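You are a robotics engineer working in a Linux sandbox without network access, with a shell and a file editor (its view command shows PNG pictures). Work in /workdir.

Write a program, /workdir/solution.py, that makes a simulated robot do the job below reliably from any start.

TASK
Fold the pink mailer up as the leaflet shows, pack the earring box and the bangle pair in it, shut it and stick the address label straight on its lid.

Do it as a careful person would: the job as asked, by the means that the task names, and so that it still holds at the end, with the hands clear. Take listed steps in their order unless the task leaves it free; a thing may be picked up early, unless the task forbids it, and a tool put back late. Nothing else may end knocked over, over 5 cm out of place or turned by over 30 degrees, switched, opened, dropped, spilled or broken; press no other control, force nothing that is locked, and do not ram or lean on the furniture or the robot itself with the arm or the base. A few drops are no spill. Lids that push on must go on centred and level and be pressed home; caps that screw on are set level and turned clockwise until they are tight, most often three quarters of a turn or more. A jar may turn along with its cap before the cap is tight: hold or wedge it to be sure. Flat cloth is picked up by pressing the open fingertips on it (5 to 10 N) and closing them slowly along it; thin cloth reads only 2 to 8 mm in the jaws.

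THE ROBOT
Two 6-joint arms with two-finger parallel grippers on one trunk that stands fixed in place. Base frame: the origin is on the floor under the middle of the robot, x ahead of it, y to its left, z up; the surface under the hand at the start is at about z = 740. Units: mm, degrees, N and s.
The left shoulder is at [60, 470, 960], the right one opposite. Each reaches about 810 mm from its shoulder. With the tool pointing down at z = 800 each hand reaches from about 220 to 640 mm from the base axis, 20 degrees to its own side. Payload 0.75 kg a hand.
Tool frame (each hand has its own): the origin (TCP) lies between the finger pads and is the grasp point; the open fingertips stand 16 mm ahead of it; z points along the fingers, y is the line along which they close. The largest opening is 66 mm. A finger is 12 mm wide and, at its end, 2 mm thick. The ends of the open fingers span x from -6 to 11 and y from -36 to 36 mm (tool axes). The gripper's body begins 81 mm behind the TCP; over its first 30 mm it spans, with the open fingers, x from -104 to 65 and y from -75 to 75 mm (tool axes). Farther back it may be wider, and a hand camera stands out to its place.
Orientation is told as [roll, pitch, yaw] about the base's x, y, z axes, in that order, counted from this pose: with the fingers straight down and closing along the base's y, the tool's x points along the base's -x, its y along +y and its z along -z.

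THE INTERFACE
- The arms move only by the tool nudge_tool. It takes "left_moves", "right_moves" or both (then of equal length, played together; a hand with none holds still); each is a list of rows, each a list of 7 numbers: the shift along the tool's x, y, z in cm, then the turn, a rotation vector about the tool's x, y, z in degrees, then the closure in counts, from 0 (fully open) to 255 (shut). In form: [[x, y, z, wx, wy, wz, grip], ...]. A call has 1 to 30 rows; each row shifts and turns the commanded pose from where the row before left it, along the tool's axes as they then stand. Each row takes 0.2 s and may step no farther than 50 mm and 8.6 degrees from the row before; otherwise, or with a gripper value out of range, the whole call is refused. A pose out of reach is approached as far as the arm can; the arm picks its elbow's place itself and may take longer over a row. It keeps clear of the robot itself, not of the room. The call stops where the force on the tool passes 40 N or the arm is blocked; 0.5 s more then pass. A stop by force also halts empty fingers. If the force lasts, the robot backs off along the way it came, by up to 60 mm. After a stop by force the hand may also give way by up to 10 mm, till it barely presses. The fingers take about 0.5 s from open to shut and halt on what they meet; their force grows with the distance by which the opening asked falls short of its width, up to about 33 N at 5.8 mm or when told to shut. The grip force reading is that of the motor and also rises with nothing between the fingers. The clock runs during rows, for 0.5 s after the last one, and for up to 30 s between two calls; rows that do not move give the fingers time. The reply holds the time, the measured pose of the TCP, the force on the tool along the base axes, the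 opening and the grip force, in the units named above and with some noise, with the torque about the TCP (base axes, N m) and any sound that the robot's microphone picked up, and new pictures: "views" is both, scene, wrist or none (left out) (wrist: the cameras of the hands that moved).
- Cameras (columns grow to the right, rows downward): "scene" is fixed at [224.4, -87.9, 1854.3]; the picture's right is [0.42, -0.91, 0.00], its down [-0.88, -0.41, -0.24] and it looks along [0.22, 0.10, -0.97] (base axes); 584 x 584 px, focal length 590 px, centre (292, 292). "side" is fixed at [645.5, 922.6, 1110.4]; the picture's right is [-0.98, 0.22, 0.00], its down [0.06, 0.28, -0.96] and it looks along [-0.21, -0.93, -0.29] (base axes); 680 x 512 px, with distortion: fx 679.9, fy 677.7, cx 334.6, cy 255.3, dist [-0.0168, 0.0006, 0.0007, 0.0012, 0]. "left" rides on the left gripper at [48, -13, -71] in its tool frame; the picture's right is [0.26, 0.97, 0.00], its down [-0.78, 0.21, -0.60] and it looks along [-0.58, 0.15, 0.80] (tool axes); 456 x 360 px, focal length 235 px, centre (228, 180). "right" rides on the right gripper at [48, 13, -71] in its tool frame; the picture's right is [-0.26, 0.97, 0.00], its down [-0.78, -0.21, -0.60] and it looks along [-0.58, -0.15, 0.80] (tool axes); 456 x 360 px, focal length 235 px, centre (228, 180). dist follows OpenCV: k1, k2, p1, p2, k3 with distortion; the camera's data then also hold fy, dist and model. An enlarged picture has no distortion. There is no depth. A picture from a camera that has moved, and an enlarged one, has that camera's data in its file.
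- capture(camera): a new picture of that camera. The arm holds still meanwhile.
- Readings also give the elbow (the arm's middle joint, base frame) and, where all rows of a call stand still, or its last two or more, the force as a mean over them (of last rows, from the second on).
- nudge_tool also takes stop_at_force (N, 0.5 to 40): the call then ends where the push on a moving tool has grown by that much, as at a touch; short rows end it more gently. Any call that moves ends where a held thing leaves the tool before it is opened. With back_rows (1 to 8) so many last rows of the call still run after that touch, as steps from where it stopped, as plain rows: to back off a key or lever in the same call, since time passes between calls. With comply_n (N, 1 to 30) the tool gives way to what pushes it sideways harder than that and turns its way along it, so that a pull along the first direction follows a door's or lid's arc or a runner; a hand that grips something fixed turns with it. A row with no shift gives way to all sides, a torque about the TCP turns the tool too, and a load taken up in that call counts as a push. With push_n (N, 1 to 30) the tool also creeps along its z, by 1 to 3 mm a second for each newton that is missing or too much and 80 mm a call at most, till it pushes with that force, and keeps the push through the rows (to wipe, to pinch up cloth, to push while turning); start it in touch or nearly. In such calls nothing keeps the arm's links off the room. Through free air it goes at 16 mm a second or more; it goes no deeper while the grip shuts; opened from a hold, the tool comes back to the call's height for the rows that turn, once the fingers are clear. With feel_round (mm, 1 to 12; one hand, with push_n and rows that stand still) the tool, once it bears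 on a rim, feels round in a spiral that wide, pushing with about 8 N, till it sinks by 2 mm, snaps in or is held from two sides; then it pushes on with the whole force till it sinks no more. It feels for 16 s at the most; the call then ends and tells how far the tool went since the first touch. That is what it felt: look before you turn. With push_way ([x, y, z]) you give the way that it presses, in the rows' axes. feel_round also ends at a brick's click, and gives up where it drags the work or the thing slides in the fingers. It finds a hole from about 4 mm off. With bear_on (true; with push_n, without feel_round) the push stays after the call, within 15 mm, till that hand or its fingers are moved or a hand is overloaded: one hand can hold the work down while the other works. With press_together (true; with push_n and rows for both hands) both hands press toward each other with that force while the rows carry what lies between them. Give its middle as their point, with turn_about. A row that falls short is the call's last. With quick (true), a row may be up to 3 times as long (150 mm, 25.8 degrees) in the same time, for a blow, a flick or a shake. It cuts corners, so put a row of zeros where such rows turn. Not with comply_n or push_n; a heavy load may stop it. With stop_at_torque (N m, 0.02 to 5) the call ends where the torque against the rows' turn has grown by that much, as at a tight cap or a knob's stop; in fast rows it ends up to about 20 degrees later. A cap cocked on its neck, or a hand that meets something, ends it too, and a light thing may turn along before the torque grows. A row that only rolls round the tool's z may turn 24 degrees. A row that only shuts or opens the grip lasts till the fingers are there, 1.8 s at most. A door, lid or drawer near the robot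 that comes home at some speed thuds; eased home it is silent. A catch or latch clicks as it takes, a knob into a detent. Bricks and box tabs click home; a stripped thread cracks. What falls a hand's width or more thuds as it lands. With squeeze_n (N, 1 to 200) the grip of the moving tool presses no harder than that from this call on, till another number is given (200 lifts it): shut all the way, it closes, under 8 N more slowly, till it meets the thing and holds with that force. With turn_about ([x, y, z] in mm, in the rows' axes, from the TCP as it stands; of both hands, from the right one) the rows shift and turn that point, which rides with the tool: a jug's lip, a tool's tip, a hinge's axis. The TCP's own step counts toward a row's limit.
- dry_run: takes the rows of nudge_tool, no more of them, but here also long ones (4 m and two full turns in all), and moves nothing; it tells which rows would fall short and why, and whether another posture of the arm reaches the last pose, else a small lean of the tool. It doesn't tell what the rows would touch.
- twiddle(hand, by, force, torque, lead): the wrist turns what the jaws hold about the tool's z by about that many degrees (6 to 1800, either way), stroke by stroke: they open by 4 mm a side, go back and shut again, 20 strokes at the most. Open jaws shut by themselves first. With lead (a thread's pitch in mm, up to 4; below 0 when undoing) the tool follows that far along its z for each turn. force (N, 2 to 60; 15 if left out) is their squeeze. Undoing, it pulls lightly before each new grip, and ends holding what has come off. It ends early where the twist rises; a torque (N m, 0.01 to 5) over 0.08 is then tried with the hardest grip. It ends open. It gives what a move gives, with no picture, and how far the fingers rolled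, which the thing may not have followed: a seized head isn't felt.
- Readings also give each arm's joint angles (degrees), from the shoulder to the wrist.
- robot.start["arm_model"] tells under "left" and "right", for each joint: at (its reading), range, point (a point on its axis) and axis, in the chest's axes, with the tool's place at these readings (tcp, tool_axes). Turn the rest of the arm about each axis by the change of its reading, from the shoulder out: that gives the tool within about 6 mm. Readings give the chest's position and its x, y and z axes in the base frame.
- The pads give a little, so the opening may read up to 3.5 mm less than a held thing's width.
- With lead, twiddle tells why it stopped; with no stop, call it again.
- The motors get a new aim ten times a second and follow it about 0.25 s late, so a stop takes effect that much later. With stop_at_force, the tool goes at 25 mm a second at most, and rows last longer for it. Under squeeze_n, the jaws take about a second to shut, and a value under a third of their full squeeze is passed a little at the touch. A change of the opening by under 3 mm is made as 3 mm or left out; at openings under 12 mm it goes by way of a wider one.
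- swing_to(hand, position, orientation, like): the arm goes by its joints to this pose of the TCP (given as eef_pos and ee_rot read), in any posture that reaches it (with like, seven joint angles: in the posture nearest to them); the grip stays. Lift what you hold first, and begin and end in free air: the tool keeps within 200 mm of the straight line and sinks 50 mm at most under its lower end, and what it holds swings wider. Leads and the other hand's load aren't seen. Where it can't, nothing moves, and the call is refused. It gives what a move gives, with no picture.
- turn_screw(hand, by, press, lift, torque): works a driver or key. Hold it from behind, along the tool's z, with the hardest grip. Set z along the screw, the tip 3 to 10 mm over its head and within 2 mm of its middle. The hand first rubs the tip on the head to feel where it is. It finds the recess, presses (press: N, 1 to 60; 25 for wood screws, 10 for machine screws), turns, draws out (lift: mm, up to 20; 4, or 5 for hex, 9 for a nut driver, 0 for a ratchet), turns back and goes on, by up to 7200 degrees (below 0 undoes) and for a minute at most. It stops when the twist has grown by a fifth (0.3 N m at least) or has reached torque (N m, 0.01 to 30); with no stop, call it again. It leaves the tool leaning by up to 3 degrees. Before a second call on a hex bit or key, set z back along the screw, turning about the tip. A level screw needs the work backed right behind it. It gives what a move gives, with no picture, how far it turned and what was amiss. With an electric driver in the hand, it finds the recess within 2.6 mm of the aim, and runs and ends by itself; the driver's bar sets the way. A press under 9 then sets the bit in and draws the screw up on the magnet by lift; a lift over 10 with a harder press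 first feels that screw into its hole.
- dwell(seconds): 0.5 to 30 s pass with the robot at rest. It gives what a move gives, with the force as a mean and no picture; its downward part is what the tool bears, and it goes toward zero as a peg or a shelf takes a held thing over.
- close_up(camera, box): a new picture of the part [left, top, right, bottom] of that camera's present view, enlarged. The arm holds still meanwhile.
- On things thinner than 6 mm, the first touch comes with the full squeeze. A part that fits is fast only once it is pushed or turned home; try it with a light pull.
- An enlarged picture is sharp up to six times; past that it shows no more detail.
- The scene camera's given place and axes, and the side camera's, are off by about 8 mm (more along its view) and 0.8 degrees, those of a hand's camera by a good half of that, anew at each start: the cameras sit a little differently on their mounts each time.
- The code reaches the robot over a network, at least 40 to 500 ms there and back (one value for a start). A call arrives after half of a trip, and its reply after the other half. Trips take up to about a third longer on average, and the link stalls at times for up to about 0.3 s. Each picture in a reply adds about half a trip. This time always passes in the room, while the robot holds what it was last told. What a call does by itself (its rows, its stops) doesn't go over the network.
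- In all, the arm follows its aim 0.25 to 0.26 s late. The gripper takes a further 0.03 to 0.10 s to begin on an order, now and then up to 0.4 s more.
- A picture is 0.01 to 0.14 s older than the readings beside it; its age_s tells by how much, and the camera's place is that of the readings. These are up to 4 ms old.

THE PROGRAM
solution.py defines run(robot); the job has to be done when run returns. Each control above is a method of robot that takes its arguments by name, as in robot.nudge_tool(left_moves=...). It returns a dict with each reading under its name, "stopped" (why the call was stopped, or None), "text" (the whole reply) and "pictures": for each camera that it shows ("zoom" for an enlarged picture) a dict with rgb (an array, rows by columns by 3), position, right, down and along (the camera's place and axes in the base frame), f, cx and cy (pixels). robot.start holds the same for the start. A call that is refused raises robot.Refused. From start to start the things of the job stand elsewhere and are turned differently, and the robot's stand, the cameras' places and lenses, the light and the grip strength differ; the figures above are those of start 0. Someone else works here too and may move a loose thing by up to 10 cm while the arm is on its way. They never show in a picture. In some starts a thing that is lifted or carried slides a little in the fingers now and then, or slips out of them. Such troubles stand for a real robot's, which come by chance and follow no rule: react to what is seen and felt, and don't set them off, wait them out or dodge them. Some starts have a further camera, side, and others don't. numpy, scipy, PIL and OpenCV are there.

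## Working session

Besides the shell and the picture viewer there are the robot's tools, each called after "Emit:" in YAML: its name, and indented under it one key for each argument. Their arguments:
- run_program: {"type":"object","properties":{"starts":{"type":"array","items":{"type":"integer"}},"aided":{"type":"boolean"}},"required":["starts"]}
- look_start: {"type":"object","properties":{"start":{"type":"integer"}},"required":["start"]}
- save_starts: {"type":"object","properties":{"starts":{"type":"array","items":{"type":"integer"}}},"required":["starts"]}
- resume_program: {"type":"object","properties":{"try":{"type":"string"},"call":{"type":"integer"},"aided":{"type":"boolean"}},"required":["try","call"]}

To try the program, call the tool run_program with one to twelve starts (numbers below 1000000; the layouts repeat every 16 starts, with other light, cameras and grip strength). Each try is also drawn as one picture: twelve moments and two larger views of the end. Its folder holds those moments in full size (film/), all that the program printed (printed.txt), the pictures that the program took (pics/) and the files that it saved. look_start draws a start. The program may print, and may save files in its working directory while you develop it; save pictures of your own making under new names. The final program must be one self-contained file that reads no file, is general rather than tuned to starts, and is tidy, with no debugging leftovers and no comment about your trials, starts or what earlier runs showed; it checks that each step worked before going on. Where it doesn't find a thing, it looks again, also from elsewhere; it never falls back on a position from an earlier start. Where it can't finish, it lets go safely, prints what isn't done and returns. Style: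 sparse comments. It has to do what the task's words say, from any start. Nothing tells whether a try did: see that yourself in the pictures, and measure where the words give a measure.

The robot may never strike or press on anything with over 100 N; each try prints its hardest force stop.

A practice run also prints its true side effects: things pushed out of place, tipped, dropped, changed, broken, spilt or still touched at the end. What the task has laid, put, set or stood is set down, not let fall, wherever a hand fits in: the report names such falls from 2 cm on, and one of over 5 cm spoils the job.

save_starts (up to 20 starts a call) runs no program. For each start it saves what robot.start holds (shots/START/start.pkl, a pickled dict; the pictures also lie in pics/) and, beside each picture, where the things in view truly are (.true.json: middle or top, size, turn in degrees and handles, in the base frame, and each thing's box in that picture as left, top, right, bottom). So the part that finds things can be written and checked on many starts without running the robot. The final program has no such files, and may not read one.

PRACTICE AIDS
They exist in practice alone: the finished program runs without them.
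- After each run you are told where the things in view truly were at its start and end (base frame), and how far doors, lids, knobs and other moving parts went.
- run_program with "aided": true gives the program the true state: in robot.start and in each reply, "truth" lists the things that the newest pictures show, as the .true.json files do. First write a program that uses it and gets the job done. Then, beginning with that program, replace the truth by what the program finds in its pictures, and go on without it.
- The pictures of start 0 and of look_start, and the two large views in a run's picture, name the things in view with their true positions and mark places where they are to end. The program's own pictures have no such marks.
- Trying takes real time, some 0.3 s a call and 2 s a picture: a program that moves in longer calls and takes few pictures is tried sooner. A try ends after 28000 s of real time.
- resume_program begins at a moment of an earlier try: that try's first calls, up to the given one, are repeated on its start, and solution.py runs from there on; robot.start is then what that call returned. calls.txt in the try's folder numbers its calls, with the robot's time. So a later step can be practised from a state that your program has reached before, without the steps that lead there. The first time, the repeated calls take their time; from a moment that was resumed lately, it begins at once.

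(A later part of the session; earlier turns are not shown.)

```bash
cd /workdir && cat src/a_core.py src/z_main.py
```

```text
"""Fold the pink mailer, pack it, shut it and label it."""
import itertools
import re
from collections import namedtuple
from contextlib import suppress

import cv2
import numpy as np
from scipy.optimize import least_squares
from scipy.spatial.distance import cdist
from scipy.spatial.transform import Rotation

TABLE = 740.0
CARD = 2.9
TIP = np.array([3.5, 0.0, 16.0])
OPEN = 66.0
X, Y, Z = np.eye(3)

Pose = namedtuple("Pose", "p R gap")


class Trouble(Exception):
    """A step that could not be done."""


def turn(vector):
    return Rotation.from_rotvec(np.array(vector, float), degrees=True).as_matrix()


def turn_of(matrix):
    return Rotation.from_matrix(matrix).as_rotvec(degrees=True)


def spin(axis, degrees):
    c, s = cosd(degrees), sind(degrees)
    x, y, z = axis
    cross = np.array([[0, -z, y], [z, 0, -x], [-y, x, 0]])
    return c * np.eye(3) + s * cross + (1 - c) * np.outer(axis, axis)


def cosd(degrees):
    return np.cos(np.radians(degrees))


def sind(degrees):
    return np.sin(np.radians(degrees))


def atand(y, x):
    return np.degrees(np.arctan2(y, x))


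def wrap(degrees, period=360):
    return (degrees + period / 2) % period - period / 2


def norm(v):
    return float(np.linalg.norm(v))


def unit(v):
    return np.asarray(v, float) / norm(v)


def axes(z, x):
    """Tool axes with the fingers along z and the tool's x as near to x as can be."""
    z = unit(z)
    x = unit(np.asarray(x, float) - z * np.dot(x, z))
    return np.column_stack([x, np.cross(z, x), z])


DOWN = axes(-Z, -X)
UNTWISTED = np.array([0, 0, 90, 0, 45, 0])


def blend(a, b, t):
    return Pose(a.p + t * (b.p - a.p), a.R @ turn(t * turn_of(a.R.T @ b.R)), a.gap + t * (b.gap - a.gap))


def shifted(pose, by):
    return pose._replace(p=pose.p + by)


# ---------------------------------------------------------------- the arms

class Arm:
    """Kinematics, calibration and friction of one arm. Poses are those of the fingertips' middle."""

    LOW = np.array([-175, -104, 2, -175, -105, -175])
    HIGH = np.array([175, 70, 178, 175, 126, 175])
    SOFT = np.array([0.65, 0.25, 0.27, 0.6, 0.5, 4.5])
    UPPER, FORE, HAND = np.array([60.0, 0, 300]), 300.0, 199.75

    def __init__(self, name, start):
        self.name = name
        self.side = 1 if name == "left" else -1
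        self.shoulder = np.array(start["arm_model"][name]["point"][1]) + np.round(start["chest position"])
        self.offset = np.zeros(6)
        self.give = np.array([0, 0.108, 0.12, 0.8, 0.5, 0] if self.side > 0 else [0, 0.131, 0.06, 0.8, 0.85, 0])
        self.read(start)
        p, R = self.forward(self.q)
        camera = Camera.of(start["pictures"][name])
        self.mount = R.T @ camera.R, R.T @ (camera.p - p)
        self.restart(self.q, self.q, self.width)

    def chain(self, q):
        """TCP, tool axes, and each joint's point and axis."""
        R = spin(Z, -self.side * q[0])
        hinge = R[:, 1]
        R = R @ spin(Y, q[1])
        elbow = self.shoulder + R @ self.UPPER
        R = R @ spin(Y, q[2])
        fore = R[:, 2]
        wrist = elbow + self.FORE * fore
        R = R @ spin(Z, -self.side * q[3])
        pitch = R[:, 1]
        R = R @ spin(Y, q[4]) @ spin(Z, -self.side * q[5])
        points = np.array([self.shoulder, self.shoulder, elbow, wrist, wrist, wrist])
        ways = np.array([-self.side * Z, hinge, hinge, -self.side * fore, pitch, -self.side * R[:, 2]])
        return wrist + self.HAND * R[:, 2], R, points, ways

    def forward(self, q):
        return self.chain(q)[:2]

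    def wrist_to(self, point):
        """The first three joints' angles that bring the wrist to this point."""
        d = point - self.shoulder
        upper, reach = norm(self.UPPER), norm(d)
        if not 60 < reach < upper + self.FORE - 2:
            raise Trouble(f"out of the {self.name} arm's reach")
        kink = atand(self.UPPER[0], self.UPPER[2])
        bend = np.degrees(np.arccos((reach ** 2 - upper ** 2 - self.FORE ** 2) / (2 * upper * self.FORE)))
        lift = atand(np.hypot(d[0], d[1]), d[2]) - atand(self.FORE * sind(bend), upper + self.FORE * cosd(bend))
        return [-self.side * atand(d[1], d[0]), lift - kink, bend + kink]

    def solve(self, p, R, branch):
        """Joint angles for a pose of the TCP, with the wrist bent to the side that the branch's sign tells."""
        arm = self.wrist_to(p - self.HAND * R[:, 2])
        W = (spin(Z, -self.side * arm[0]) @ spin(Y, arm[1] + arm[2])).T @ R
        roll, twist = -self.side * atand(W[1, 2], W[0, 2]), -self.side * atand(W[2, 1], -W[2, 0])
        pitch = atand(np.hypot(W[0, 2], W[1, 2]), W[2, 2])
        return np.array(arm + ([roll, pitch, twist] if branch > 0 else [wrap(roll + 180), -pitch, wrap(twist + 180)]))

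    def joints(self, pose, like=None):
        """The readings, like the given or present ones, at which the fingertips truly stand at a pose.

        At a joint's limit the hand's turn gives a little.
        """
        like = self.q_goal if like is None else like
        q = self.solve(pose.p - pose.R @ TIP, pose.R, like[4]) - self.offset
        if self.slack(like + wrap(q - like)) > -10:
            q = like + wrap(q - like)
        if self.slack(q) < -10:
            raise Trouble(f"beyond the {self.name} arm's joint limits")
        for _ in range(6 if self.slack(q) < 2 else 0):
            q = np.clip(q, self.LOW + 2, self.HIGH - 2)
            R = self.pose_at(q, 0).R
            q[:3] = self.wrist_to(pose.p - R @ (TIP + self.HAND * Z)) - self.offset[:3]
        return q

    def slack(self, q):
        return np.minimum(q - self.LOW, self.HIGH - q).min()

    def entry(self, poses):
        """The joints at the first pose from which the hand can pass through them all; on the present branch if it will do."""
        def track(branch):
            q = np.unwrap([self.solve(pose.p - pose.R @ TIP, pose.R, branch) - self.offset for pose in poses], period=360, axis=0)
            return q - 360 * np.round(q.mean(0) / 360)

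        present, other = track(self.q_goal[4]), track(-self.q_goal[4])
        return self.joints(poses[0], (present if self.slack(present) > min(25, self.slack(other)) else other)[0])

    def pose_at(self, q, gap):
        p, R = self.forward(q + self.offset)
        return Pose(p + R @ TIP, R, gap)

    def read(self, reply):
        R = Rotation.from_euler("xyz", reply[self.name + "_ee_rot"], degrees=True).as_matrix() @ DOWN
        self.q = np.delete(reply[self.name + "_joint angles"], 2)
        with suppress(Trouble):
            fine = self.solve(np.array(reply[self.name + "_eef_pos"]), R, self.q[4])
            if abs(fine - self.q).max() < 1:
                self.q = (self.q + fine) / 2
        self.width = reply[self.name + "_width"]
        self.force = np.array(reply[self.name + "_contact_force"])

    @property
    def here(self):
        return self.pose_at(self.q, self.width)

    @property
    def miss(self):
        return self.here.p - self.goal.p

    def restart(self, q_goal, q_aim, gap):
        self.aim = self.forward(q_aim)
        self.q_goal, self.goal = q_goal, self.pose_at(q_goal, gap)
        self.lean = np.zeros(6)
        self.trim = np.zeros(6)

    def weight(self, q):
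        """Each joint's torque from the arm's own weight, N m."""
        _, R, points, ways = self.chain(q)
        shoulder, elbow, wrist = points[1:4]
        fore = (wrist - elbow) / self.FORE
        parts = [(0.8, shoulder + 0.72 * (elbow - shoulder), 1), (0.79, elbow + 106 * fore, 2),
                 (0.32, elbow + 251 * fore, 3), (0.41, wrist + 47 * R[:, 2], 4), (0.7, wrist + R @ [-20, 0, 111], 5)]
        torque = np.zeros(6)
        for mass, centre, last in parts:
            lever = centre - points
            torque[:last + 1] += (9.81e-3 * mass * (ways[:, 1] * lever[:, 0] - ways[:, 0] * lever[:, 1]))[:last + 1]
        return torque

    def command(self, q):
        """The motors' aim that brings the joints to q against weight and friction."""
        self.lean = np.clip(self.lean + (q - self.q_goal) / 0.12, -1, 1)
        self.q_goal = q
        load = self.weight(q)
        friction = np.array([0.29, 0.25 + 0.046 * abs(load[1]), 0.4, 0.15, 0.12, 0.24])
        return np.clip(q - self.give * load + self.lean * friction + self.trim, self.LOW + 0.5, self.HIGH - 0.5)

    def pressing(self, pose, force):
        """The pose to aim at for the fingertips to stay at `pose` and push with this force."""
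        q = self.joints(pose)
        *_, points, ways = self.chain(q + self.offset)
        torque = (ways * np.cross((pose.p - points) / 1000, force)).sum(1)
        return self.pose_at(q + self.SOFT * torque, pose.gap)

    def row(self, q, gap):
        p, R = self.forward(self.command(q))
        old_p, old_R = self.aim
        self.aim = p, R
        grip = int(round(255 * (1 - np.clip(gap, 0, OPEN) / OPEN)))
        return (old_R.T @ (p - old_p) / 10).tolist() + turn_of(old_R.T @ R).tolist() + [grip]

    def correct(self):
        """Take what the joints still lack into the next command."""
        lack = self.q_goal - self.q
        for j in np.flatnonzero(abs(lack) > [0.06, 0.06, 0.08, 0.15, 0.15, 0.3]):
            self.trim[j] = np.clip(self.trim[j] + 0.8 * lack[j], -1.2, 1.2)
            self.lean[j] = np.sign(lack[j])

    def camera(self, picture):
        p, R = self.forward(self.q + self.offset)
        return Camera.of(picture)._replace(R=R @ self.mount[0], p=p + R @ self.mount[1])


class Camera(namedtuple("Camera", "R p f centre rgb")):
    @classmethod
    def of(cls, picture):
        u, _, v = np.linalg.svd(np.column_stack([picture["right"], picture["down"], picture["along"]]))
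        return cls(u @ v, np.array(picture["position"], float), picture["f"],
                   np.array([picture["cx"], picture["cy"]]), picture["rgb"])

    def project(self, points):
        d = (points - self.p) @ self.R
        return self.centre + self.f * d[..., :2] / np.maximum(d[..., 2:], 1)

    def cast(self, pixels, z):
        """Where the rays through these pixels meet the level plane at z."""
        d = (np.asarray(pixels, float) - self.centre) / self.f
        d = np.concatenate([d, np.ones_like(d[..., :1])], -1) @ self.R.T
        return self.p + d * (z - self.p[2]) / d[..., 2:]

    def moved(self, x):
        return self._replace(R=turn(x[3:6]) @ self.R, p=self.p + x[:3])


class Rig:
    """Both arms and the cameras."""

    def __init__(self, robot):
        self.robot = robot
        self.left, self.right = self.arms = Arm("left", robot.start), Arm("right", robot.start)
        self.scene = Camera.of(robot.start["pictures"]["scene"])
        self.heard = ""

    def call(self, name, **arguments):
        try:
            reply = getattr(self.robot, name)(**arguments)
        except self.robot.Refused as refusal:
            raise Trouble(f"{name} was refused: {refusal}") from refusal
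        self.heard += reply["text"]
        if "left_eef_pos" in reply:
            for arm in self.arms:
                arm.read(reply)
        return reply

    def aim_at(self, arm, p, R, like):
        """Set the motors' aim outright; nudges only tell its changes, and a stop loses it."""
        angles = Rotation.from_matrix(R @ DOWN).as_euler("xyz", degrees=True)
        for _ in range(3):
            if not self.call("swing_to", hand=arm.name, position=p.tolist(), orientation=angles.tolist(),
                             like=np.insert(like, 2, 0).tolist())["stopped"]:
                return
        raise Trouble(f"the {arm.name} arm is blocked")

    def swing(self, arm, q):
        """Go to these joint angles in one swing."""
        aim = np.clip(q - arm.give * arm.weight(q), arm.LOW + 0.5, arm.HIGH - 0.5)
        self.aim_at(arm, *arm.forward(aim), aim)
        arm.restart(q, aim, arm.goal.gap)

    def play(self, tracks, **options):
        """Run lists of (joints, gap), one entry for each row. A stop for a lost hold is left to the fingers' width to judge."""
        count, done = max(map(len, tracks.values())), 0
        rows, aims = {}, {arm: [arm.aim] * count for arm in self.arms}
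        for arm, track in tracks.items():
            rows[arm], aims[arm] = zip(*((arm.row(*entry), arm.aim) for entry in track + track[-1:] * (count - len(track))))
            arm.goal = arm.pose_at(*track[-1])
        while done < count:
            moves = {arm.name + "_moves": list(rows[arm][done:done + 30]) for arm in tracks}
            reply = self.call("nudge_tool", views="none", **moves, **options)
            slipped = re.search(r"row (\d+).*left the tool", reply["text"])
            done += int(slipped[1]) if slipped else 30
            if slipped:
                for arm in self.arms:
                    self.aim_at(arm, *aims[arm][done - 1], arm.q)
            elif reply["stopped"] or "out of reach" in reply["text"]:
                raise Trouble(f"the arm was stopped: {reply['stopped']}")

    def move(self, ways, step=5.0, rest=0, **options):
        """Lead each arm through its poses, `step` mm a row; the arms pass their n-th poses together."""
        ways = {arm: [arm.goal] + ([way] if isinstance(way, Pose) else list(way)) for arm, way in ways.items()}
        tracks = {arm: [(arm.q_goal, arm.goal.gap)] for arm in ways}
        pace = min(1.5 + step / 3, 6.5)
        for k in range(1, max(map(len, ways.values()))):
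            legs = {arm: (way[min(k - 1, len(way) - 1)], way[min(k, len(way) - 1)]) for arm, way in ways.items()}
            count = max(max(norm(b.p - a.p) / step, norm(turn_of(a.R.T @ b.R)) / pace,
                            abs(arm.joints(b) - tracks[arm][-1][0]).max() / (1.2 * pace), abs(b.gap - a.gap) / (3 * step))
                        for arm, (a, b) in legs.items())
            count = max(1, int(np.ceil(count - 0.05)))
            for arm, (a, b) in legs.items():
                for t in np.arange(1, count + 1) / count:
                    pose = blend(a, b, t)
                    q = arm.joints(pose)
                    if abs(q - tracks[arm][-1][0]).max() > 60:
                        raise Trouble(f"the {arm.name} wrist would have to flip")
                    tracks[arm].append((q, pose.gap))
        self.play({arm: track[1:] + track[-1:] * rest for arm, track in tracks.items()}, **options)

    def travel(self, goals):
        """Take each arm through free air, by its joints, to these (joint angles, gap)."""
        def fits(count):
            for arm, (q, _) in goals.items():
                way = [arm.forward(at) for at in np.linspace(arm.q_goal, q, count + 1)]
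                if any(norm(b[0] - a[0]) > 36 or norm(turn_of(a[1].T @ b[1])) > 7.2 for a, b in zip(way, way[1:])):
                    return False
            return True

        least = max(int(abs(q - arm.q_goal).max() / 9) + 1 for arm, (q, _) in goals.items())
        count = next(count for count in itertools.count(least) if fits(count))
        self.play({arm: [(at, gap) for at in np.linspace(arm.q_goal, q, count + 1)[1:]] for arm, (q, gap) in goals.items()})

    def settle(self, arm):
        """Work off what friction leaves between the fingertips and their goal, unless something is in their way."""
        for enough in (1.0, 1.4, 2.0):
            if norm(arm.miss) < enough or norm(arm.force) > 9:
                return
            arm.correct()
            self.play({arm: [(arm.q_goal, arm.goal.gap)] * 2})

    def look(self, arm):
        self.play({arm: [(arm.q_goal, arm.goal.gap)]})
        return arm.camera(self.call("capture", camera=arm.name)["pictures"][arm.name])

    def overview(self, points=None):
        """A picture of the scene camera, enlarged to take in these points."""
        if points is None:
            picture = self.call("capture", camera="scene")["pictures"]["scene"]
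        else:
            pixels = self.scene.project(np.asarray(points))
            size = np.array(self.scene.rgb.shape[1::-1])
            half = np.clip(np.ptp(pixels, axis=0).max() / 2, size.min() / 12, size.min() / 2)
            middle = np.clip((pixels.min(0) + pixels.max(0)) / 2, half, size - half)
            box = [int(v) for v in np.r_[middle - half, middle + half]]
            picture = self.call("close_up", camera="scene", box=box)["pictures"]["zoom"]
        return Camera.of(picture)._replace(R=self.scene.R, p=self.scene.p)


def run(robot):
    job = Job(Rig(robot))
    steps = job.steps()
    for k, (_, *step) in enumerate(steps):
        try:
            job.attempt(*step)
        except Trouble as trouble:
            print(f"Stopped, because {trouble}. Not done: {'; '.join(name for name, *_ in steps[k:])}.")
            return
    print("The mailer is folded, packed, shut and labelled.")
```

```bash
cd /workdir && cat src/b_mailer.py src/c_things.py; cat dev.py x/full.py
```

```text
# ---------------------------------------------------------------- the mailer's shape

def both_halves(half):
    return half + [(-x, y) for x, y in half[::-1]]


def blank_panels():
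    """Each panel's parent, a point and the way of its crease, and its outline on the flat blank.

    The mailer's own axes: x to its right, y to its back, z up from the table under the floor's middle.
    """
    ear = [(80, 54.5), (122.8, 54.5), (126.9, 58.6), (126.9, 96.4), (102, 110.7), (80, 112.2)]
    wing = [(72.4, 116.8), (80.8, 117.6), (89.5, 121.3), (98.7, 127), (107.9, 135.5), (116.6, 145.7),
            (125.6, 158.8), (125.6, 188.3), (72.4, 207.2)]
    panels = {
        "floor": (None, (0, 0), X, both_halves([(83.3, -51.5), (83.3, 51.5)])),
        "front": ("floor", (0, -51.5), -X,
                  both_halves([(0.01, -103.5), (7.6, -106.6), (10.7, -114.2), (80, -114.2), (80, -51.5)])),
        "back": ("floor", (0, 51.5), X, both_halves([(80, 51.5), (80, 114.6)])),
        "lid": ("back", (0, 114.6), X, both_halves([(72.4, 114.6), (72.4, 214.3)])),
        "tuck": ("lid", (0, 214.3), X,
                 both_halves([(67.2, 214.3), (67.2, 248.5), (65.5, 257), (61.2, 264), (54.3, 268.5), (44.6, 270.7)])),
    }
    for s in (1, -1):
        sided = {
            "outer": ("floor", 83.3, [(83.3, -51.5), (89, -52.8), (146.2, -52.8), (146.2, 52.8), (89, 52.8), (83.3, 51.5)]),
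            "top": (("outer", s), 146.2, [(146.2, -48.7), (153.2, -48.7), (153.2, 48.7), (146.2, 48.7)]),
            "inner": (("top", s), 153.2, [(153.2, -48.7), (213.2, -45.8), (213.2, -10.2), (216, -8.5), (216, 8.5),
                                          (213.2, 10.2), (213.2, 45.8), (153.2, 48.7)]),
            "front ear": ("front", 80, [(x, -y) for x, y in ear[::-1]]),
            "back ear": ("back", 80, ear),
            "wing": ("lid", 72.4, wing),
        }
        for name, (parent, crease, outline) in sided.items():
            panels[name, s] = (parent, (s * crease, 0), -s * Y, [(s * x, y) for x, y in outline[::s]])
    return {name: (parent, np.array([*point, CARD / 2]), way, np.array(outline, float))
            for name, (parent, point, way, outline) in panels.items()}


PANELS = blank_panels()
SLOTS = [np.array([(x - 2.3, -10.8), (x - 2.3, 10.8), (x + 2.3, 10.8), (x + 2.3, -10.8)]) for x in (76.5, -76.5)]


def flat_cells():
    """The blank in cells of 1 mm that hold their panel's number from 1; cell [i, j] is at x = j - 230, y = i - 130."""
    cells = np.zeros((420, 460), np.uint8)
    for number, (*_, outline) in enumerate(PANELS.values(), 1):
        cv2.fillPoly(cells, [np.int32(np.round((outline + [230, 130]) * 16))], number, shift=4)
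    return cv2.fillPoly(cells, [np.int32(slot + [230.5, 130.5]) for slot in SLOTS], 0)


def panel_edges(spacing=4.0):
    """Points along the panels' outlines on the flat blank, the edges' ways, their panels and which edges are cut."""
    edges = []
    for number, (name, (parent, _, _, outline)) in enumerate(PANELS.items()):
        joined = [np.float32(panel[3]) for other, panel in PANELS.items() if other == parent or panel[0] == name]
        for ring in [outline] + (SLOTS if name == "floor" else []):
            for a, b in zip(ring, np.roll(ring, -1, 0)):
                count = int(norm(b - a) / spacing)
                for t in (np.arange(count) + 0.5) / count:
                    point = a + t * (b - a)
                    cut = all(cv2.pointPolygonTest(other, tuple(point), True) < -0.3 for other in joined)
                    edges.append(([*point, CARD / 2], [*unit(b - a), 0], number, cut))
    return map(np.array, zip(*edges))


CELLS = flat_cells()
EDGE_POINTS, EDGE_WAYS, EDGE_PANELS, EDGE_CUT = panel_edges()


class Place:
    """Where a thing stands and how it is turned."""

    z = TABLE

    def __init__(self, x, y, yaw, z=TABLE):
        self.x, self.y, self.yaw, self.z = x, y, yaw, z
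        self.R = spin(Z, yaw)

    @property
    def p(self):
        return np.array([self.x, self.y, self.z])

    def at(self, points):
        return np.asarray(points, float) @ self.R.T + self.p

    def own(self, points):
        return (np.asarray(points, float) - self.p) @ self.R


class Mailer(Place):
    """Where the mailer stands and how far each crease is folded."""

    def __init__(self, x, y, yaw, folds=None):
        super().__init__(x, y, yaw)
        self.folds = dict.fromkeys(PANELS, 0.0) | (folds or {})

    def folded(self, folds):
        return Mailer(self.x, self.y, self.yaw, self.folds | folds)

    def moved(self, by, creases=()):
        """Shifted and turned by the first three numbers, and with these creases folded on by the others."""
        folds = {name: self.folds[name] + more for name, more in zip(creases, by[3:])}
        return Mailer(self.x + by[0], self.y + by[1], self.yaw + by[2], self.folds | folds)

    def lid_hinge(self):
        """The middle of the lid's crease in the mailer's axes, and the lid's angle from the back."""
        back = self.folds["back"]
        return np.array([0, 51.5 + 63.1 * cosd(back), CARD / 2 + 63.1 * sind(back)]), back + self.folds["lid"]

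    def frames(self):
        """For each panel, the turn and shift that take the flat blank's points to the base frame."""
        found = {None: (self.R, self.at([0, 0, 0]))}
        for name, (parent, point, way, _) in PANELS.items():
            R, p = found[parent]
            fold = spin(way, self.folds[name])
            found[name] = R @ fold, p + R @ (point - fold @ point)
        return [np.array(part) for part in zip(*(found[name] for name in PANELS))]

    def edges(self, eye):
        """Edge points and ways with the pink on their left as the eye sees them: of the near faces, then the far."""
        R, p = (part[EDGE_PANELS] for part in self.frames())
        points = np.einsum("nij,nj->ni", R, EDGE_POINTS) + p
        face = np.sign(((eye - points) * R[:, :, 2]).sum(1))[:, None]
        ways, half = face * np.einsum("nij,nj->ni", R, EDGE_WAYS), face * CARD / 2 * R[:, :, 2]
        return np.vstack([points + half, points - half]), np.vstack([ways, -ways])

    def depth(self, eye, points):
        """The share of the way from the eye to each point at which card is first met."""
        R, p = self.frames()
        start = np.einsum("kji,kj->ki", R, eye - p)[:, None]
        way = (points - eye) @ R
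        share = (CARD / 2 - start[..., 2]) / way[..., 2]
        cell = np.clip(np.round(start + share[..., None] * way)[..., :2] + [230, 130], 0, [459, 419]).astype(int)
        met = CELLS[cell[..., 1], cell[..., 0]] == np.arange(1, len(PANELS) + 1)[:, None]
        return np.where(met & (share > 0), share, np.inf).min(0)

    def showing(self, eye):
        """At which edge points the eye sees pink give way to the room or to the pale cut of the card."""
        (near, far), (ways, _) = (np.split(part, 2) for part in self.edges(eye))
        out = np.cross(ways, eye - near)
        out /= np.linalg.norm(out, axis=1)[:, None]
        cut = EDGE_CUT & (((far - near) * out).sum(1) > 1.2)
        clear = 1 - 6 / np.linalg.norm(near - eye, axis=1)
        over, before, beyond = (self.depth(eye, at) for at in ((near + far) / 2 + 0.7 * out, near - out, far + 2 * out))
        return np.r_[np.isfinite(before) & (cut | np.isinf(beyond)), np.isfinite(beyond) & cut] & np.tile(over > clear, 2)


def hanging_on(creases):
    """Which edge points move with these creases."""
    moving = set(creases)
    for name, (parent, *_) in PANELS.items():
        if parent in moving:
            moving.add(name)
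    return np.tile(np.array([name in moving for name in PANELS])[EDGE_PANELS], 2)


# ---------------------------------------------------------------- seeing the mailer

CELL = 4.0


def sample(image, pixels, outside=np.nan):
    pixels = np.clip(pixels - 0.5, -9, 9999).astype(np.float32)
    return cv2.remap(image, pixels[..., 0], pixels[..., 1], cv2.INTER_LINEAR,
                     borderMode=cv2.BORDER_CONSTANT, borderValue=[outside] * 3)


def smooth(rgb, sigma=0.7):
    return cv2.GaussianBlur(rgb.astype(np.float32), (0, 0), sigma)


def log_colours(rgb):
    return np.moveaxis(np.log(smooth(rgb) + 12), -1, 0)


def search(camera, image, z, pattern, reach, yaws, method=cv2.TM_CCORR):
    """How well a pattern(x, y) fits the image at best, laid on the level plane at z, and where."""
    xs, ys = np.arange(-220.0, 980, CELL), np.arange(-780.0, 780, CELL)
    grid = np.dstack([*np.meshgrid(xs, ys), np.full((len(ys), len(xs)), z)])
    level = sample(np.float32(image), camera.project(grid), 0)
    cells = int(reach / CELL)
    j, i = np.meshgrid(*[CELL * np.arange(-cells, cells + 1)] * 2)
    best = (-np.inf,)
    for yaw in yaws:
        turned = np.float32(pattern(i * sind(yaw) + j * cosd(yaw), i * cosd(yaw) - j * sind(yaw)))
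        _, score, _, place = cv2.minMaxLoc(cv2.matchTemplate(level, turned, method))
        best = max(best, (score, yaw, place))
    score, yaw, (column, row) = best
    return score, Place(xs[column + cells], ys[row + cells], wrap(yaw), z)


def find_mailer(camera, mailer):
    """The mailer, folded as it is and seen about as at its last place, anywhere in the picture; or None."""
    cells = np.zeros((700, 700), np.uint8)
    for R, p, (*_, outline) in zip(*mailer.frames(), PANELS.values()):
        shadow = mailer.own(camera.cast(camera.project(outline @ R[:, :2].T + p), TABLE))
        cv2.fillPoly(cells, [np.int32(shadow[:, :2] + 350)], 1)
    shape = np.float32(2.5 * cells - 1.5 * cv2.dilate(cells, np.ones((29, 29), np.uint8)))
    r, g, b = log_colours(camera.rgb)
    pink = np.where(camera.rgb.max(2) > 95, np.clip((r + b - 2 * g - 0.05) / 0.12, -1, 1), 0)
    turns = 180 if mailer.folds["back"] < 45 else 45
    score, place = search(camera, pink, TABLE, lambda x, y: sample(shape, np.dstack([x, y]) + 350.5, 0), 288,
                          mailer.yaw + np.arange(-turns, turns, 3))
    return Mailer(place.x, place.y, place.yaw, mailer.folds) if score * CELL ** 2 > 0.3 * cells.sum() else None


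def pink_image(rgb):
    """Pinkness for finding edges, with gaps where the dark robot is in the way."""
    image = np.log(smooth(rgb) + 50) @ np.float32([200, -400, 200])
    dark = cv2.morphologyEx(np.uint8(rgb.max(2) < 75), cv2.MORPH_OPEN, np.ones((5, 5)))
    image[cv2.dilate(dark, np.ones((5, 5))) > 0] = np.nan
    return image


def edge_falls(camera, image, points, ways, reach):
    """Each edge point's pixel and way out, steps along that way, and how much the image falls off at each."""
    pixels = camera.project(points)
    along = camera.project(points + 0.2 * ways) - pixels
    out = np.column_stack([-along[:, 1], along[:, 0]]) / np.maximum(np.hypot(*along.T), 1e-9)[:, None]
    steps = np.arange(-reach - 1.5, reach + 1.6, 0.25)
    values = sample(image, pixels[:, None] + out[:, None] * steps[:, None])
    return pixels, out, steps[4:-4], values[:, :-8] - values[:, 8:]


def seek_edges(camera, image, points, ways, reach, least=16):
    """For each point of an outline, the nearby pixel where the image falls off outward, and the way out."""
    pixels, out, steps, fall = edge_falls(camera, image, points, ways, reach)
    fall = np.nan_to_num(fall)
    at, most = fall.argmax(1), fall.max(1)
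    share = np.clip(fall - 0.6 * most[:, None], 0, None) * (abs(steps - steps[at, None]) < 2)
    offset = share @ steps / np.maximum(share.sum(1), 1e-9)
    return pixels + out * offset[:, None], out, (most > least) & (at > 0) & (at < len(steps) - 1)


def fit_edges(view, image, shown, doubt, reaches):
    """The numbers x for which view(x), a camera with edge points and ways, fits the image, and which points fit."""
    x = np.zeros(len(doubt))
    for reach in reaches:
        camera, points, ways = view(x)
        chosen = np.flatnonzero(shown(x))
        targets, out, ok = seek_edges(camera, image, points[chosen], ways[chosen], reach)

        def misses(x):
            camera, points, _ = view(x)
            return np.r_[((camera.project(points[chosen]) - targets) * out).sum(1)[ok], x / doubt]

        miss = misses(x)
        slope = np.column_stack([(misses(x + 0.01 * way) - miss) / 0.01 for way in np.eye(len(x))])
        fit = least_squares(lambda new: miss + slope @ (new - x), x, lambda _: slope.copy(), (-2 * doubt, 2 * doubt),
                            loss="cauchy", f_scale=max(0.4, reach / 6), x_scale=doubt)
        x = fit.x
    return x, chosen[ok][abs(fit.fun[:-len(x)]) < reach / 3]


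def locate_camera(camera, mailer, reaches):
    """The camera's pose that fits the mailer's outline, and how many of its points fit."""
    edges, shown = mailer.edges(camera.p), mailer.showing(camera.p)
    x, fitting = fit_edges(lambda x: (camera.moved(x), *edges), pink_image(camera.rgb), lambda _: shown,
                           np.repeat((30, 6), 3), reaches)
    return camera.moved(x), len(fitting)


def borne_out(camera, image, mailer, chosen, reach):
    """For those of the chosen edge points that are in view: how clear an edge the picture has there, and their weights."""
    shown = chosen & mailer.showing(camera.p)
    if not shown.any():
        return np.zeros(0), np.zeros(0)
    points, ways = mailer.edges(camera.p)
    pixels, out, _, fall = edge_falls(camera, image, points[shown], ways[shown], reach)
    places = np.hstack([pixels * norm(camera.p - mailer.p) / camera.f, 3 * out])
    crowd = np.clip(1 - cdist(places, places) / 4, 0, 1).sum(1)
    clear = np.clip(fall.max(1) / 25, 0, 1)
    return np.nan_to_num(clear), np.isfinite(clear) / crowd


def locate_mailer(camera, mailer, spans=None, reach=12.0):
    """The mailer's place, and the folds of some creases within their spans; also the share of its edges that fit."""
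    spans = spans or {}
    creases = [name for name in PANELS if name in spans]
    image, eye = pink_image(camera.rgb), camera.p
    scale = camera.f / norm(eye - mailer.p)

    def refined(start, free, chosen, reach):
        x, _ = fit_edges(lambda x: (camera, *start.moved(x, free).edges(eye)), image,
                         lambda x: chosen & start.moved(x, free).showing(eye),
                         np.r_[reach, reach, reach / 2, [2] * len(free)],
                         np.maximum(scale * np.geomspace(reach, 1.8, 2 + int(reach / 4)), 2))
        return start.moved(x, free)

    def likeness(name, fold, chosen):
        clear, weights = borne_out(camera, image, mailer.folded({name: fold}), chosen, 1.0)
        return (clear - 0.4) @ weights - 0.1 * abs(fold - mailer.folds[name])

    mailer = refined(mailer, [], ~hanging_on(creases), reach)
    for k, name in enumerate(creases):
        chosen = ~hanging_on(creases[k + 1:])
        folds = np.arange(*spans[name], 0.7 if name in ("back", "lid") else 1.5)
        mailer = mailer.folded({name: max(folds, key=lambda fold: likeness(name, fold, chosen))})
    if creases:
        mailer = refined(mailer, creases, True, 2.5)
    clear, weights = borne_out(camera, image, mailer, True, 1.5 * scale)
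< truncated lines 305-314 >
...k_image(camera.rgb)
    top, round_it = (image[part & np.isfinite(image)] for part in
                     (covered(62, 40, [64]), covered(112, 80, (0, 85)) & ~covered(93, 61, (-3, 71))))
    if not top.size or not round_it.size:
        return False
    level = max((np.median(top) + np.median(round_it)) / 2, np.median(round_it) + 18)
    return (top > level).mean() > 0.95 and (round_it > level).mean() < 0.03


def locate_hand_camera(camera, mailer):
    tries = [locate_camera(camera.moved(np.r_[0, 0, 0, lean]), mailer, (25, 18, 12, 8, 5, 3))
             for lean in (0 * X, 3.5 * X, -3.5 * X, 3.5 * Y, -3.5 * Y, 4 * Z, -4 * Z)]
    return locate_camera(max(tries, key=lambda t: t[1])[0], mailer, (3, 2))


def calibrate(arms, mailer, sights):
    """Fit the joints' offsets, the cameras' mounts and the blank's place to (arm, joints, camera) sights."""
    doubt = np.r_[np.tile([0.8, 0.6, 0.6, 2.5, 1.5, 3, 5, 5, 5, 0.3, 0.3, 0.3], len(arms)), 20, 20, 4]

    def unpack(y):
        x = y * doubt
        found = {arm: (v[:6], (turn(v[9:]) @ arm.mount[0], arm.mount[1] + v[6:9]))
                 for arm, v in zip(arms, x[:-3].reshape(-1, 12))}
        return found, Mailer(mailer.x + x[-3], mailer.y + x[-2], mailer.yaw + x[-1])

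    def misses(y):
        found, placed = unpack(y)
        rest = []
        for arm, q, camera in sights:
            offset, mount = found[arm]
            p, R = arm.forward(q + offset)
            rest += [(placed.at(mailer.own(camera.p)) - p - R @ mount[1]) / 0.5,
                     turn_of(placed.R @ mailer.R.T @ camera.R @ (R @ mount[0]).T) / 0.12]
        return np.concatenate(rest + [y])

    fit = least_squares(misses, least_squares(misses, np.zeros(len(doubt))).x, loss="soft_l1", f_scale=2)
    found, placed = unpack(fit.x)
    if np.median(abs(fit.fun[:-len(doubt)])) > 2:
        raise Trouble("the hands' pictures of the blank do not agree")
    for arm, (offset, mount) in found.items():
        arm.offset, arm.mount = offset, mount
        arm.goal = arm.pose_at(arm.q_goal, arm.goal.gap)
    return placed


# ---------------------------------------------------------------- seeing the goods and the label

BOARD = TABLE + 11
FEEDER = TABLE + 75

Shape = namedtuple("Shape", "name corners height tint")


def purple(rgb):
    r, g, b = log_colours(rgb)
    return np.clip(np.minimum(r, b) - g, 0, 0.5) * 200


def teal(rgb):
    r, g, b = log_colours(rgb)
    return np.clip(np.minimum(g, b) - r + 0.2, 0, 0.9) * 110


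def white(rgb):
    return smooth(rgb).min(2)


def rectangle(half, near, far):
    return np.array([(-half, near, 0), (half, near, 0), (half, far, 0), (-half, far, 0)], float)


EARRING_BOX = Shape("earring box", rectangle(25, -25, 25), 19, purple)
BANGLES = Shape("bangle pair", np.array([(30.8 * cosd(a), 30.8 * sind(a), 0) for a in range(0, 360, 10)]), 19, teal)
LABEL = Shape("address label", rectangle(25, -35, 35), 0, white)
PINCH = np.array([12, -26, 0])
HELD_LABEL = LABEL._replace(corners=PINCH + (LABEL.corners - PINCH) @ turn([-5, -18, 0]).T)


def rim(corners, spacing=3.0):
    """Points along a closed outline, and its way at each."""
    sides = [(a, b, int(norm(b - a) / spacing)) for a, b in zip(corners, np.roll(corners, -1, 0))]
    pairs = [(a + (k + 0.5) / count * (b - a), unit(b - a)) for a, b, count in sides for k in range(count)]
    return np.array(pairs).transpose(1, 0, 2)


def locate_shape(camera, shape, place, reach, span=0):
    """The place near the given one where the shape's outline fits the picture, and the share of it that fits.

    Its size in the picture may raise or lower it within the span.
    """
    points, ways = rim(shape.corners)
    facing = (np.cross(ways, Z) * (place.own(camera.p) - points)).sum(1) > 0
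    points[~facing, 2] += shape.height
    middle = place.at(shape.height / 2 * Z)
    scale = camera.f / norm(camera.p - middle)

    def moved(x):
        p = place.p + [x[0], x[1], 0]
        p = p + x[3] * (camera.p - p - shape.height / 2 * Z)
        return Place(p[0], p[1], place.yaw + x[2], p[2])

    blot = cv2.getStructuringElement(cv2.MORPH_ELLIPSE, [int(2 * scale) * 2 + 1] * 2)
    x, fitting = fit_edges(lambda x: (camera, moved(x).at(points), ways @ moved(x).R.T),
                           cv2.morphologyEx(shape.tint(camera.rgb), cv2.MORPH_CLOSE, blot), lambda _: np.ones(len(points)),
                           np.array([reach, reach, 2 * reach, 0.06]), np.maximum(scale * np.geomspace(reach, 2.4, 5), 2.5))
    x[3] = np.clip(x[3], *np.array([-span, span]) / abs(camera.p - middle)[2])
    return moved(x), len(fitting) / len(points)


def on_feeder(x, y):
    """The colours of the label on its feeder, seen from above."""
    colours = np.where(((abs(x) < 56) & (y > -4))[..., None], (65, 68, 72), (170, 125, 75))
    return np.where(((abs(x) < 25) & (abs(y) < 35))[..., None], 210, colours)


def find_shape(camera, shape, z, span=0):
    """Where in the picture a shape stands with its foot at z, or within the span of that; or None."""
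    if shape is LABEL:
        score, place = search(camera, camera.rgb, z, on_feeder, 56, range(0, 360, 10), cv2.TM_CCOEFF_NORMED)
        seen, yaws = score > 0.6, [place.yaw]
    else:
        score, place = search(camera, shape.tint(camera.rgb) > 55, z + 10, lambda x, y: np.clip(4 - np.hypot(x, y) / 11, 0, 1), 44, [0])
        seen, yaws = score > 15, (0, 30, 60)
    if not seen:
        return None
    place = max((locate_shape(camera, shape, Place(place.x, place.y, yaw, z), 10) for yaw in yaws), key=lambda fit: fit[1])[0]
    place, share = locate_shape(camera, shape, place, 4, span)
    return place if share > 0.55 else None


# ================= development layer
import re, pickle, io, base64, zlib, sys, traceback, time
np.set_printoptions(precision=1, suppress=True, linewidth=200)
LOG = []
NCALL = [0]
TRUTH = {}
SEEN = {}
_call = Rig.call


def _logged(self, name, **k):
    NCALL[0] += 1
    try:
        r = _call(self, name, **k)
    except Exception as e:
        LOG.append(dict(n=NCALL[0], name=name, refused=str(e)))
        raise
    e = dict(n=NCALL[0], name=name, args=k, reply={a: b for a, b in r.items() if a != 'pictures'},
             here={a.name: tuple(a.here) for a in self.arms}, goal={a.name: tuple(a.goal) for a in self.arms},
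             q={a.name: a.q.copy() for a in self.arms}, cams={})
    for c, pic in (r.get('pictures') or {}).items():
        cam = Camera.of(pic)
        if c in ('left', 'right'):
            cam = getattr(self, c).camera(pic)
        elif c == 'scene' or k.get('camera') == 'scene':
            cam = cam._replace(R=self.scene.R, p=self.scene.p)
        e['cams'][c] = tuple(cam._replace(rgb=None))
    tr = r.get('truth')
    if tr and r.get('pictures'):
        for t in (tr['things'] if isinstance(tr, dict) else tr):
            TRUTH[t['name']] = dict(t, n=NCALL[0])
    LOG.append(e)
    snd = [l for l in r.get('text', '').split('\n') if re.search('sound|click|thud|hear|stopp', l, re.I)]
    if snd:
        note('  SOUND', snd)
    return r


Rig.call = _logged
SHORT = {'front wall': 'F', 'back wall': 'B', 'lid': 'lid', 'tuck flap': 'tuck'}
for _s in ('left', 'right'):
    for _a, _b in [('outer wall', 'o'), ('wall top', 't'), ('inner wall', 'i'), ('front ear', 'fe'), ('back ear', 'be'), ('lid wing', 'w')]:
        SHORT[f'{_s} {_a}'] = _s[0].upper() + _b


def note(*a):
    with open('notes.txt', 'a') as f:
        print(f'{NCALL[0]}', ' '.join(' '.join(map(str, a)).replace('[ ', '[').split(' ')).replace('  ', ' ').replace('  ', ' '), file=f)


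def arms_note(job, tag=''):
    out = []
    for a in job.rig.arms:
        if job.mailer is not None and norm(job.mailer.own(a.here.p)) < 530 and norm(a.here.p - SEEN.get(a.name, 0)) + abs(a.width - SEEN.get(a.name + 'w', 0)) > 0.7:
            SEEN[a.name], SEEN[a.name + 'w'] = a.here.p, a.width
            out.append(f'{a.name[0].upper()} {job.mailer.own(a.here.p)} miss {a.miss @ job.mailer.R} w {a.width} F {np.round(a.force @ job.mailer.R).astype(int)}')
    snd = [l for l in LOG[-1].get('reply', {}).get('text', '').split('\n') if l and not l.startswith(('left_', 'right_', 'chest', 't:')) and 'joints allow' not in l] if LOG else ''
    note(tag, ' | '.join(out), snd or '')


def peek(job, tag='', cams=()):
    n0 = NCALL[0]
    arms_note(job, tag)
    if not cams or not PEEK[0]:
        return
    for c in cams:
        if isinstance(c, str) and c == 'side' and job.side_pic is None:
            c = 'scene'
        if isinstance(c, str) and c == 'side':
            cam = Camera.of(job.side_pic)
            px = cam.project(job.mailer.at([0, 20, 50]))
            h = 170 * cam.f / norm(cam.p - job.mailer.at([0, 0, 0]))
            x0, y0 = np.clip(px[0] - 1.2 * h, 0, 680 - 2.4 * h), np.clip(px[1] - .9 * h, 0, 512 - 1.8 * h)
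            job.rig.call('close_up', camera='side', box=[int(x0), int(y0), int(x0 + 2.4 * h), int(y0 + 1.8 * h)])
        elif isinstance(c, Place):
            job.rig.overview(c.at([[-70, -70, 0], [70, 70, 0], [70, -70, 0], [-70, 70, 0]]))
            if job.side_pic is not None:
                cam = Camera.of(job.side_pic); px = cam.project(c.p); h = max(70 * cam.f / norm(cam.p - c.p), 45)
                x0, y0 = np.clip(px[0] - 1.2 * h, 0, 680 - 2.4 * h), np.clip(px[1] - .9 * h, 0, 512 - 1.8 * h)
                job.rig.call('close_up', camera='side', box=[int(x0), int(y0), int(x0 + 2.4 * h), int(y0 + 1.8 * h)])
        elif not isinstance(c, str):
            job.rig.overview(job.mailer.at(c))
        elif c == 'scene':
            job.rig.overview(job.mailer.at([[-220, -120, 0], [220, -120, 0], [-150, 200, 0], [150, 200, 0]]))
        else:
            job.rig.call('capture', camera=c)
    truth_note(job, n0)


PEEK = [True]


def seen(job, m, spans, share):
    old, job.mailer = job.mailer, m
    truth_note(job, NCALL[0] - 3, f'look {m.x:.0f} {m.y:.0f} {m.yaw:.1f} s={share:.2f} ' + ' '.join(f'{nm(k)}={m.folds[k]:.0f}' for k in spans or ()))
    job.mailer = old


def nm(k): return {'front':'F','back':'B'}.get(k,k) if isinstance(k,str) else ('R' if k[1]>0 else 'L')+''.join(w[0] for w in k[0].split())


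def truth_note(job, n0, head='  '):
    if not TRUTH:
        return head.strip() and note(head)
    s = ' '.join(f"{SHORT.get(k[12:], k[12:])}={v['now']:.0f}" for k, v in sorted(TRUTH.items()) if v['n'] > n0 and 'now' in v and abs(v['now']) >= 1)
    m = TRUTH.get('pink mailer')
    l = TRUTH.get('address label')
    if l and l['n'] > n0 and job.mailer.folds['lid'] > 45:
        s += f" LABEL {l['centre']} {job.mailer.own(l['centre'])} yaw {l['yaw']} tilt {l.get('tilt')} z {l.get('foot_top_z')} size {l['size']}"
    note(head, 'T:', s, '|', m and m['n'] > n0 and f"{job.mailer.own(m['centre'])} {wrap(m['yaw'] - job.mailer.yaw):.0f} {m.get('tilt')}")


class _P(pickle.Pickler):
    def persistent_id(self, o):
        if isinstance(o, type) and globals().get(o.__name__) is o and o.__module__ == Job.__module__:
            return 'c:' + o.__name__
        if o is ROBOT[0]:
            return 'robot'
        if isinstance(o, np.ndarray) and o.ndim == 3 and o.dtype == np.uint8 and o.size > 1e5:
            return 'img:%d,%d,%d' % o.shape


class _U(pickle.Unpickler):
    def persistent_load(self, i):
        if i == 'robot':
            return ROBOT[0]
        if i.startswith('img:'):
            return np.zeros([int(v) for v in i[4:].split(',')], np.uint8)
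        return globals()[i[2:]]


ROBOT = [None]


def checkpoint(job, name):
    b = io.BytesIO()
    job.rig.heard = ''
    _P(b).dump((NCALL[0], job))
    open(f'state_{name}.pkl', 'wb').write(b.getvalue())
    open('states.txt', 'a').write(f'{name} {NCALL[0]}\n')


Job.peek, Job.seen, Job.mark = peek, seen, checkpoint


def run(robot):
    ROBOT[0] = robot
    try:
        if STATE:
            NCALL[0], job = _U(io.BytesIO(zlib.decompress(base64.b64decode(STATE)))).load()
        else:
            job = Job(Rig(robot))
            job.side_pic = robot.start['pictures'].get('side')
        try:
            experiment(job)
        finally:
            checkpoint(job, 'end')
    except Exception:
        note(traceback.format_exc())
        print(traceback.format_exc()[-600:])
    finally:
        pickle.dump(LOG, open('log.pkl', 'wb'))


def _hexa(a, b, step=9):
    """surface points of the solid between two rectangles (x0,x1,y0,y1,z)"""
    a, b = np.array(a, float), np.array(b, float); out = []
    n = int(abs(a[4] - b[4]) / step) + 2
    for k, t in enumerate(np.linspace(0, 1, n)):
        x0, x1, y0, y1, z = a + t * (b - a)
        xs, ys = np.linspace(x0, x1, int(abs(x1 - x0) / step) + 2), np.linspace(y0, y1, int(abs(y1 - y0) / step) + 2)
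        out += [(x, y, z) for i, x in enumerate(xs) for j, y in enumerate(ys) if k in (0, n - 1) or i in (0, len(xs) - 1) or j in (0, len(ys) - 1)]
    return np.array(out)


_FINGER = np.vstack([_hexa((-1.5, 8.5, 0, 2.4, 16), (-28, 22, 4.5, 27, -43), 5), _hexa((-28, 22, 4.5, 27, -43), (-20, 20, 5, 27, -81))])
_BODY = {s: dict(rail=_hexa((-38, 38, -75, 75, -81), (-38, 38, -75, 75, -112)), body=_hexa((-35, 35, -40, 40, -112), (-30, 30, -30, 30, -225), 14),
                 d405=np.vstack([_hexa((-108, -66, -22, 22, -81), (-116, -70, -22, 22, -130)), _hexa((-66, -30, -15, 15, -105), (-66, -30, -15, 15, -150))]),
                 cam=_hexa((42, 65, -13 * s - 12, -13 * s + 12, -64), (42, 65, -13 * s - 12, -13 * s + 12, -92))) for s in (1, -1)}


def hand_parts(arm, pose):
    f = _FINGER + [0, pose.gap / 2, 0]
    parts = dict(_BODY[arm.side], fingers=np.vstack([f, f * [1, -1, 1]]))
    return {k: (v - TIP) @ pose.R.T + pose.p for k, v in parts.items()}


def clearance(job, poses):
    from scipy.spatial import cKDTree
    P = {a: hand_parts(a, p) for a, p in poses.items()}
    out = {}
    for a, parts in P.items():
        body = np.vstack([v for k, v in parts.items() if k != 'fingers'])
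        out['table ' + a.name] = body[:, 2].min() - TABLE
        out['plate ' + a.name] = np.maximum(body[:, 0] - 178, body[:, 2] - 834).min()
    A, B = [np.vstack(list(p.values())) for p in P.values()]
    out['hands'] = cKDTree(A).query(B)[0].min()
    return out


_play = Rig.play


def _checked(self, tracks, **k):
    worst = {}
    n = max(map(len, tracks.values()))
    for i in list(range(0, n, 3)) + [n - 1]:
        poses = {a: a.pose_at(*tracks[a][min(i, len(tracks[a]) - 1)]) if a in tracks and norm(a.miss) < 5 else a.here for a in self.arms}
        for key, v in clearance(None, poses).items():
            worst[key] = min(worst.get(key, 1e9), v)
    bad = {k: round(v) for k, v in worst.items() if v < (20 if k == 'hands' else 8)}
    if bad:
        note('  TIGHT', bad)
    return _play(self, tracks, **k)


if 'CHECK' in globals():
    Rig.play = _checked
PEEK[0]=False
FIRST,LAST=0,99
def experiment(job):
    for k,(name,*step) in enumerate(job.steps()):
        if FIRST<=k<=LAST:
            note('==',k,name,LOG[-1]['reply'].get('t') if LOG else ''); job.mark(f's{k}'); job.attempt(*step)
```

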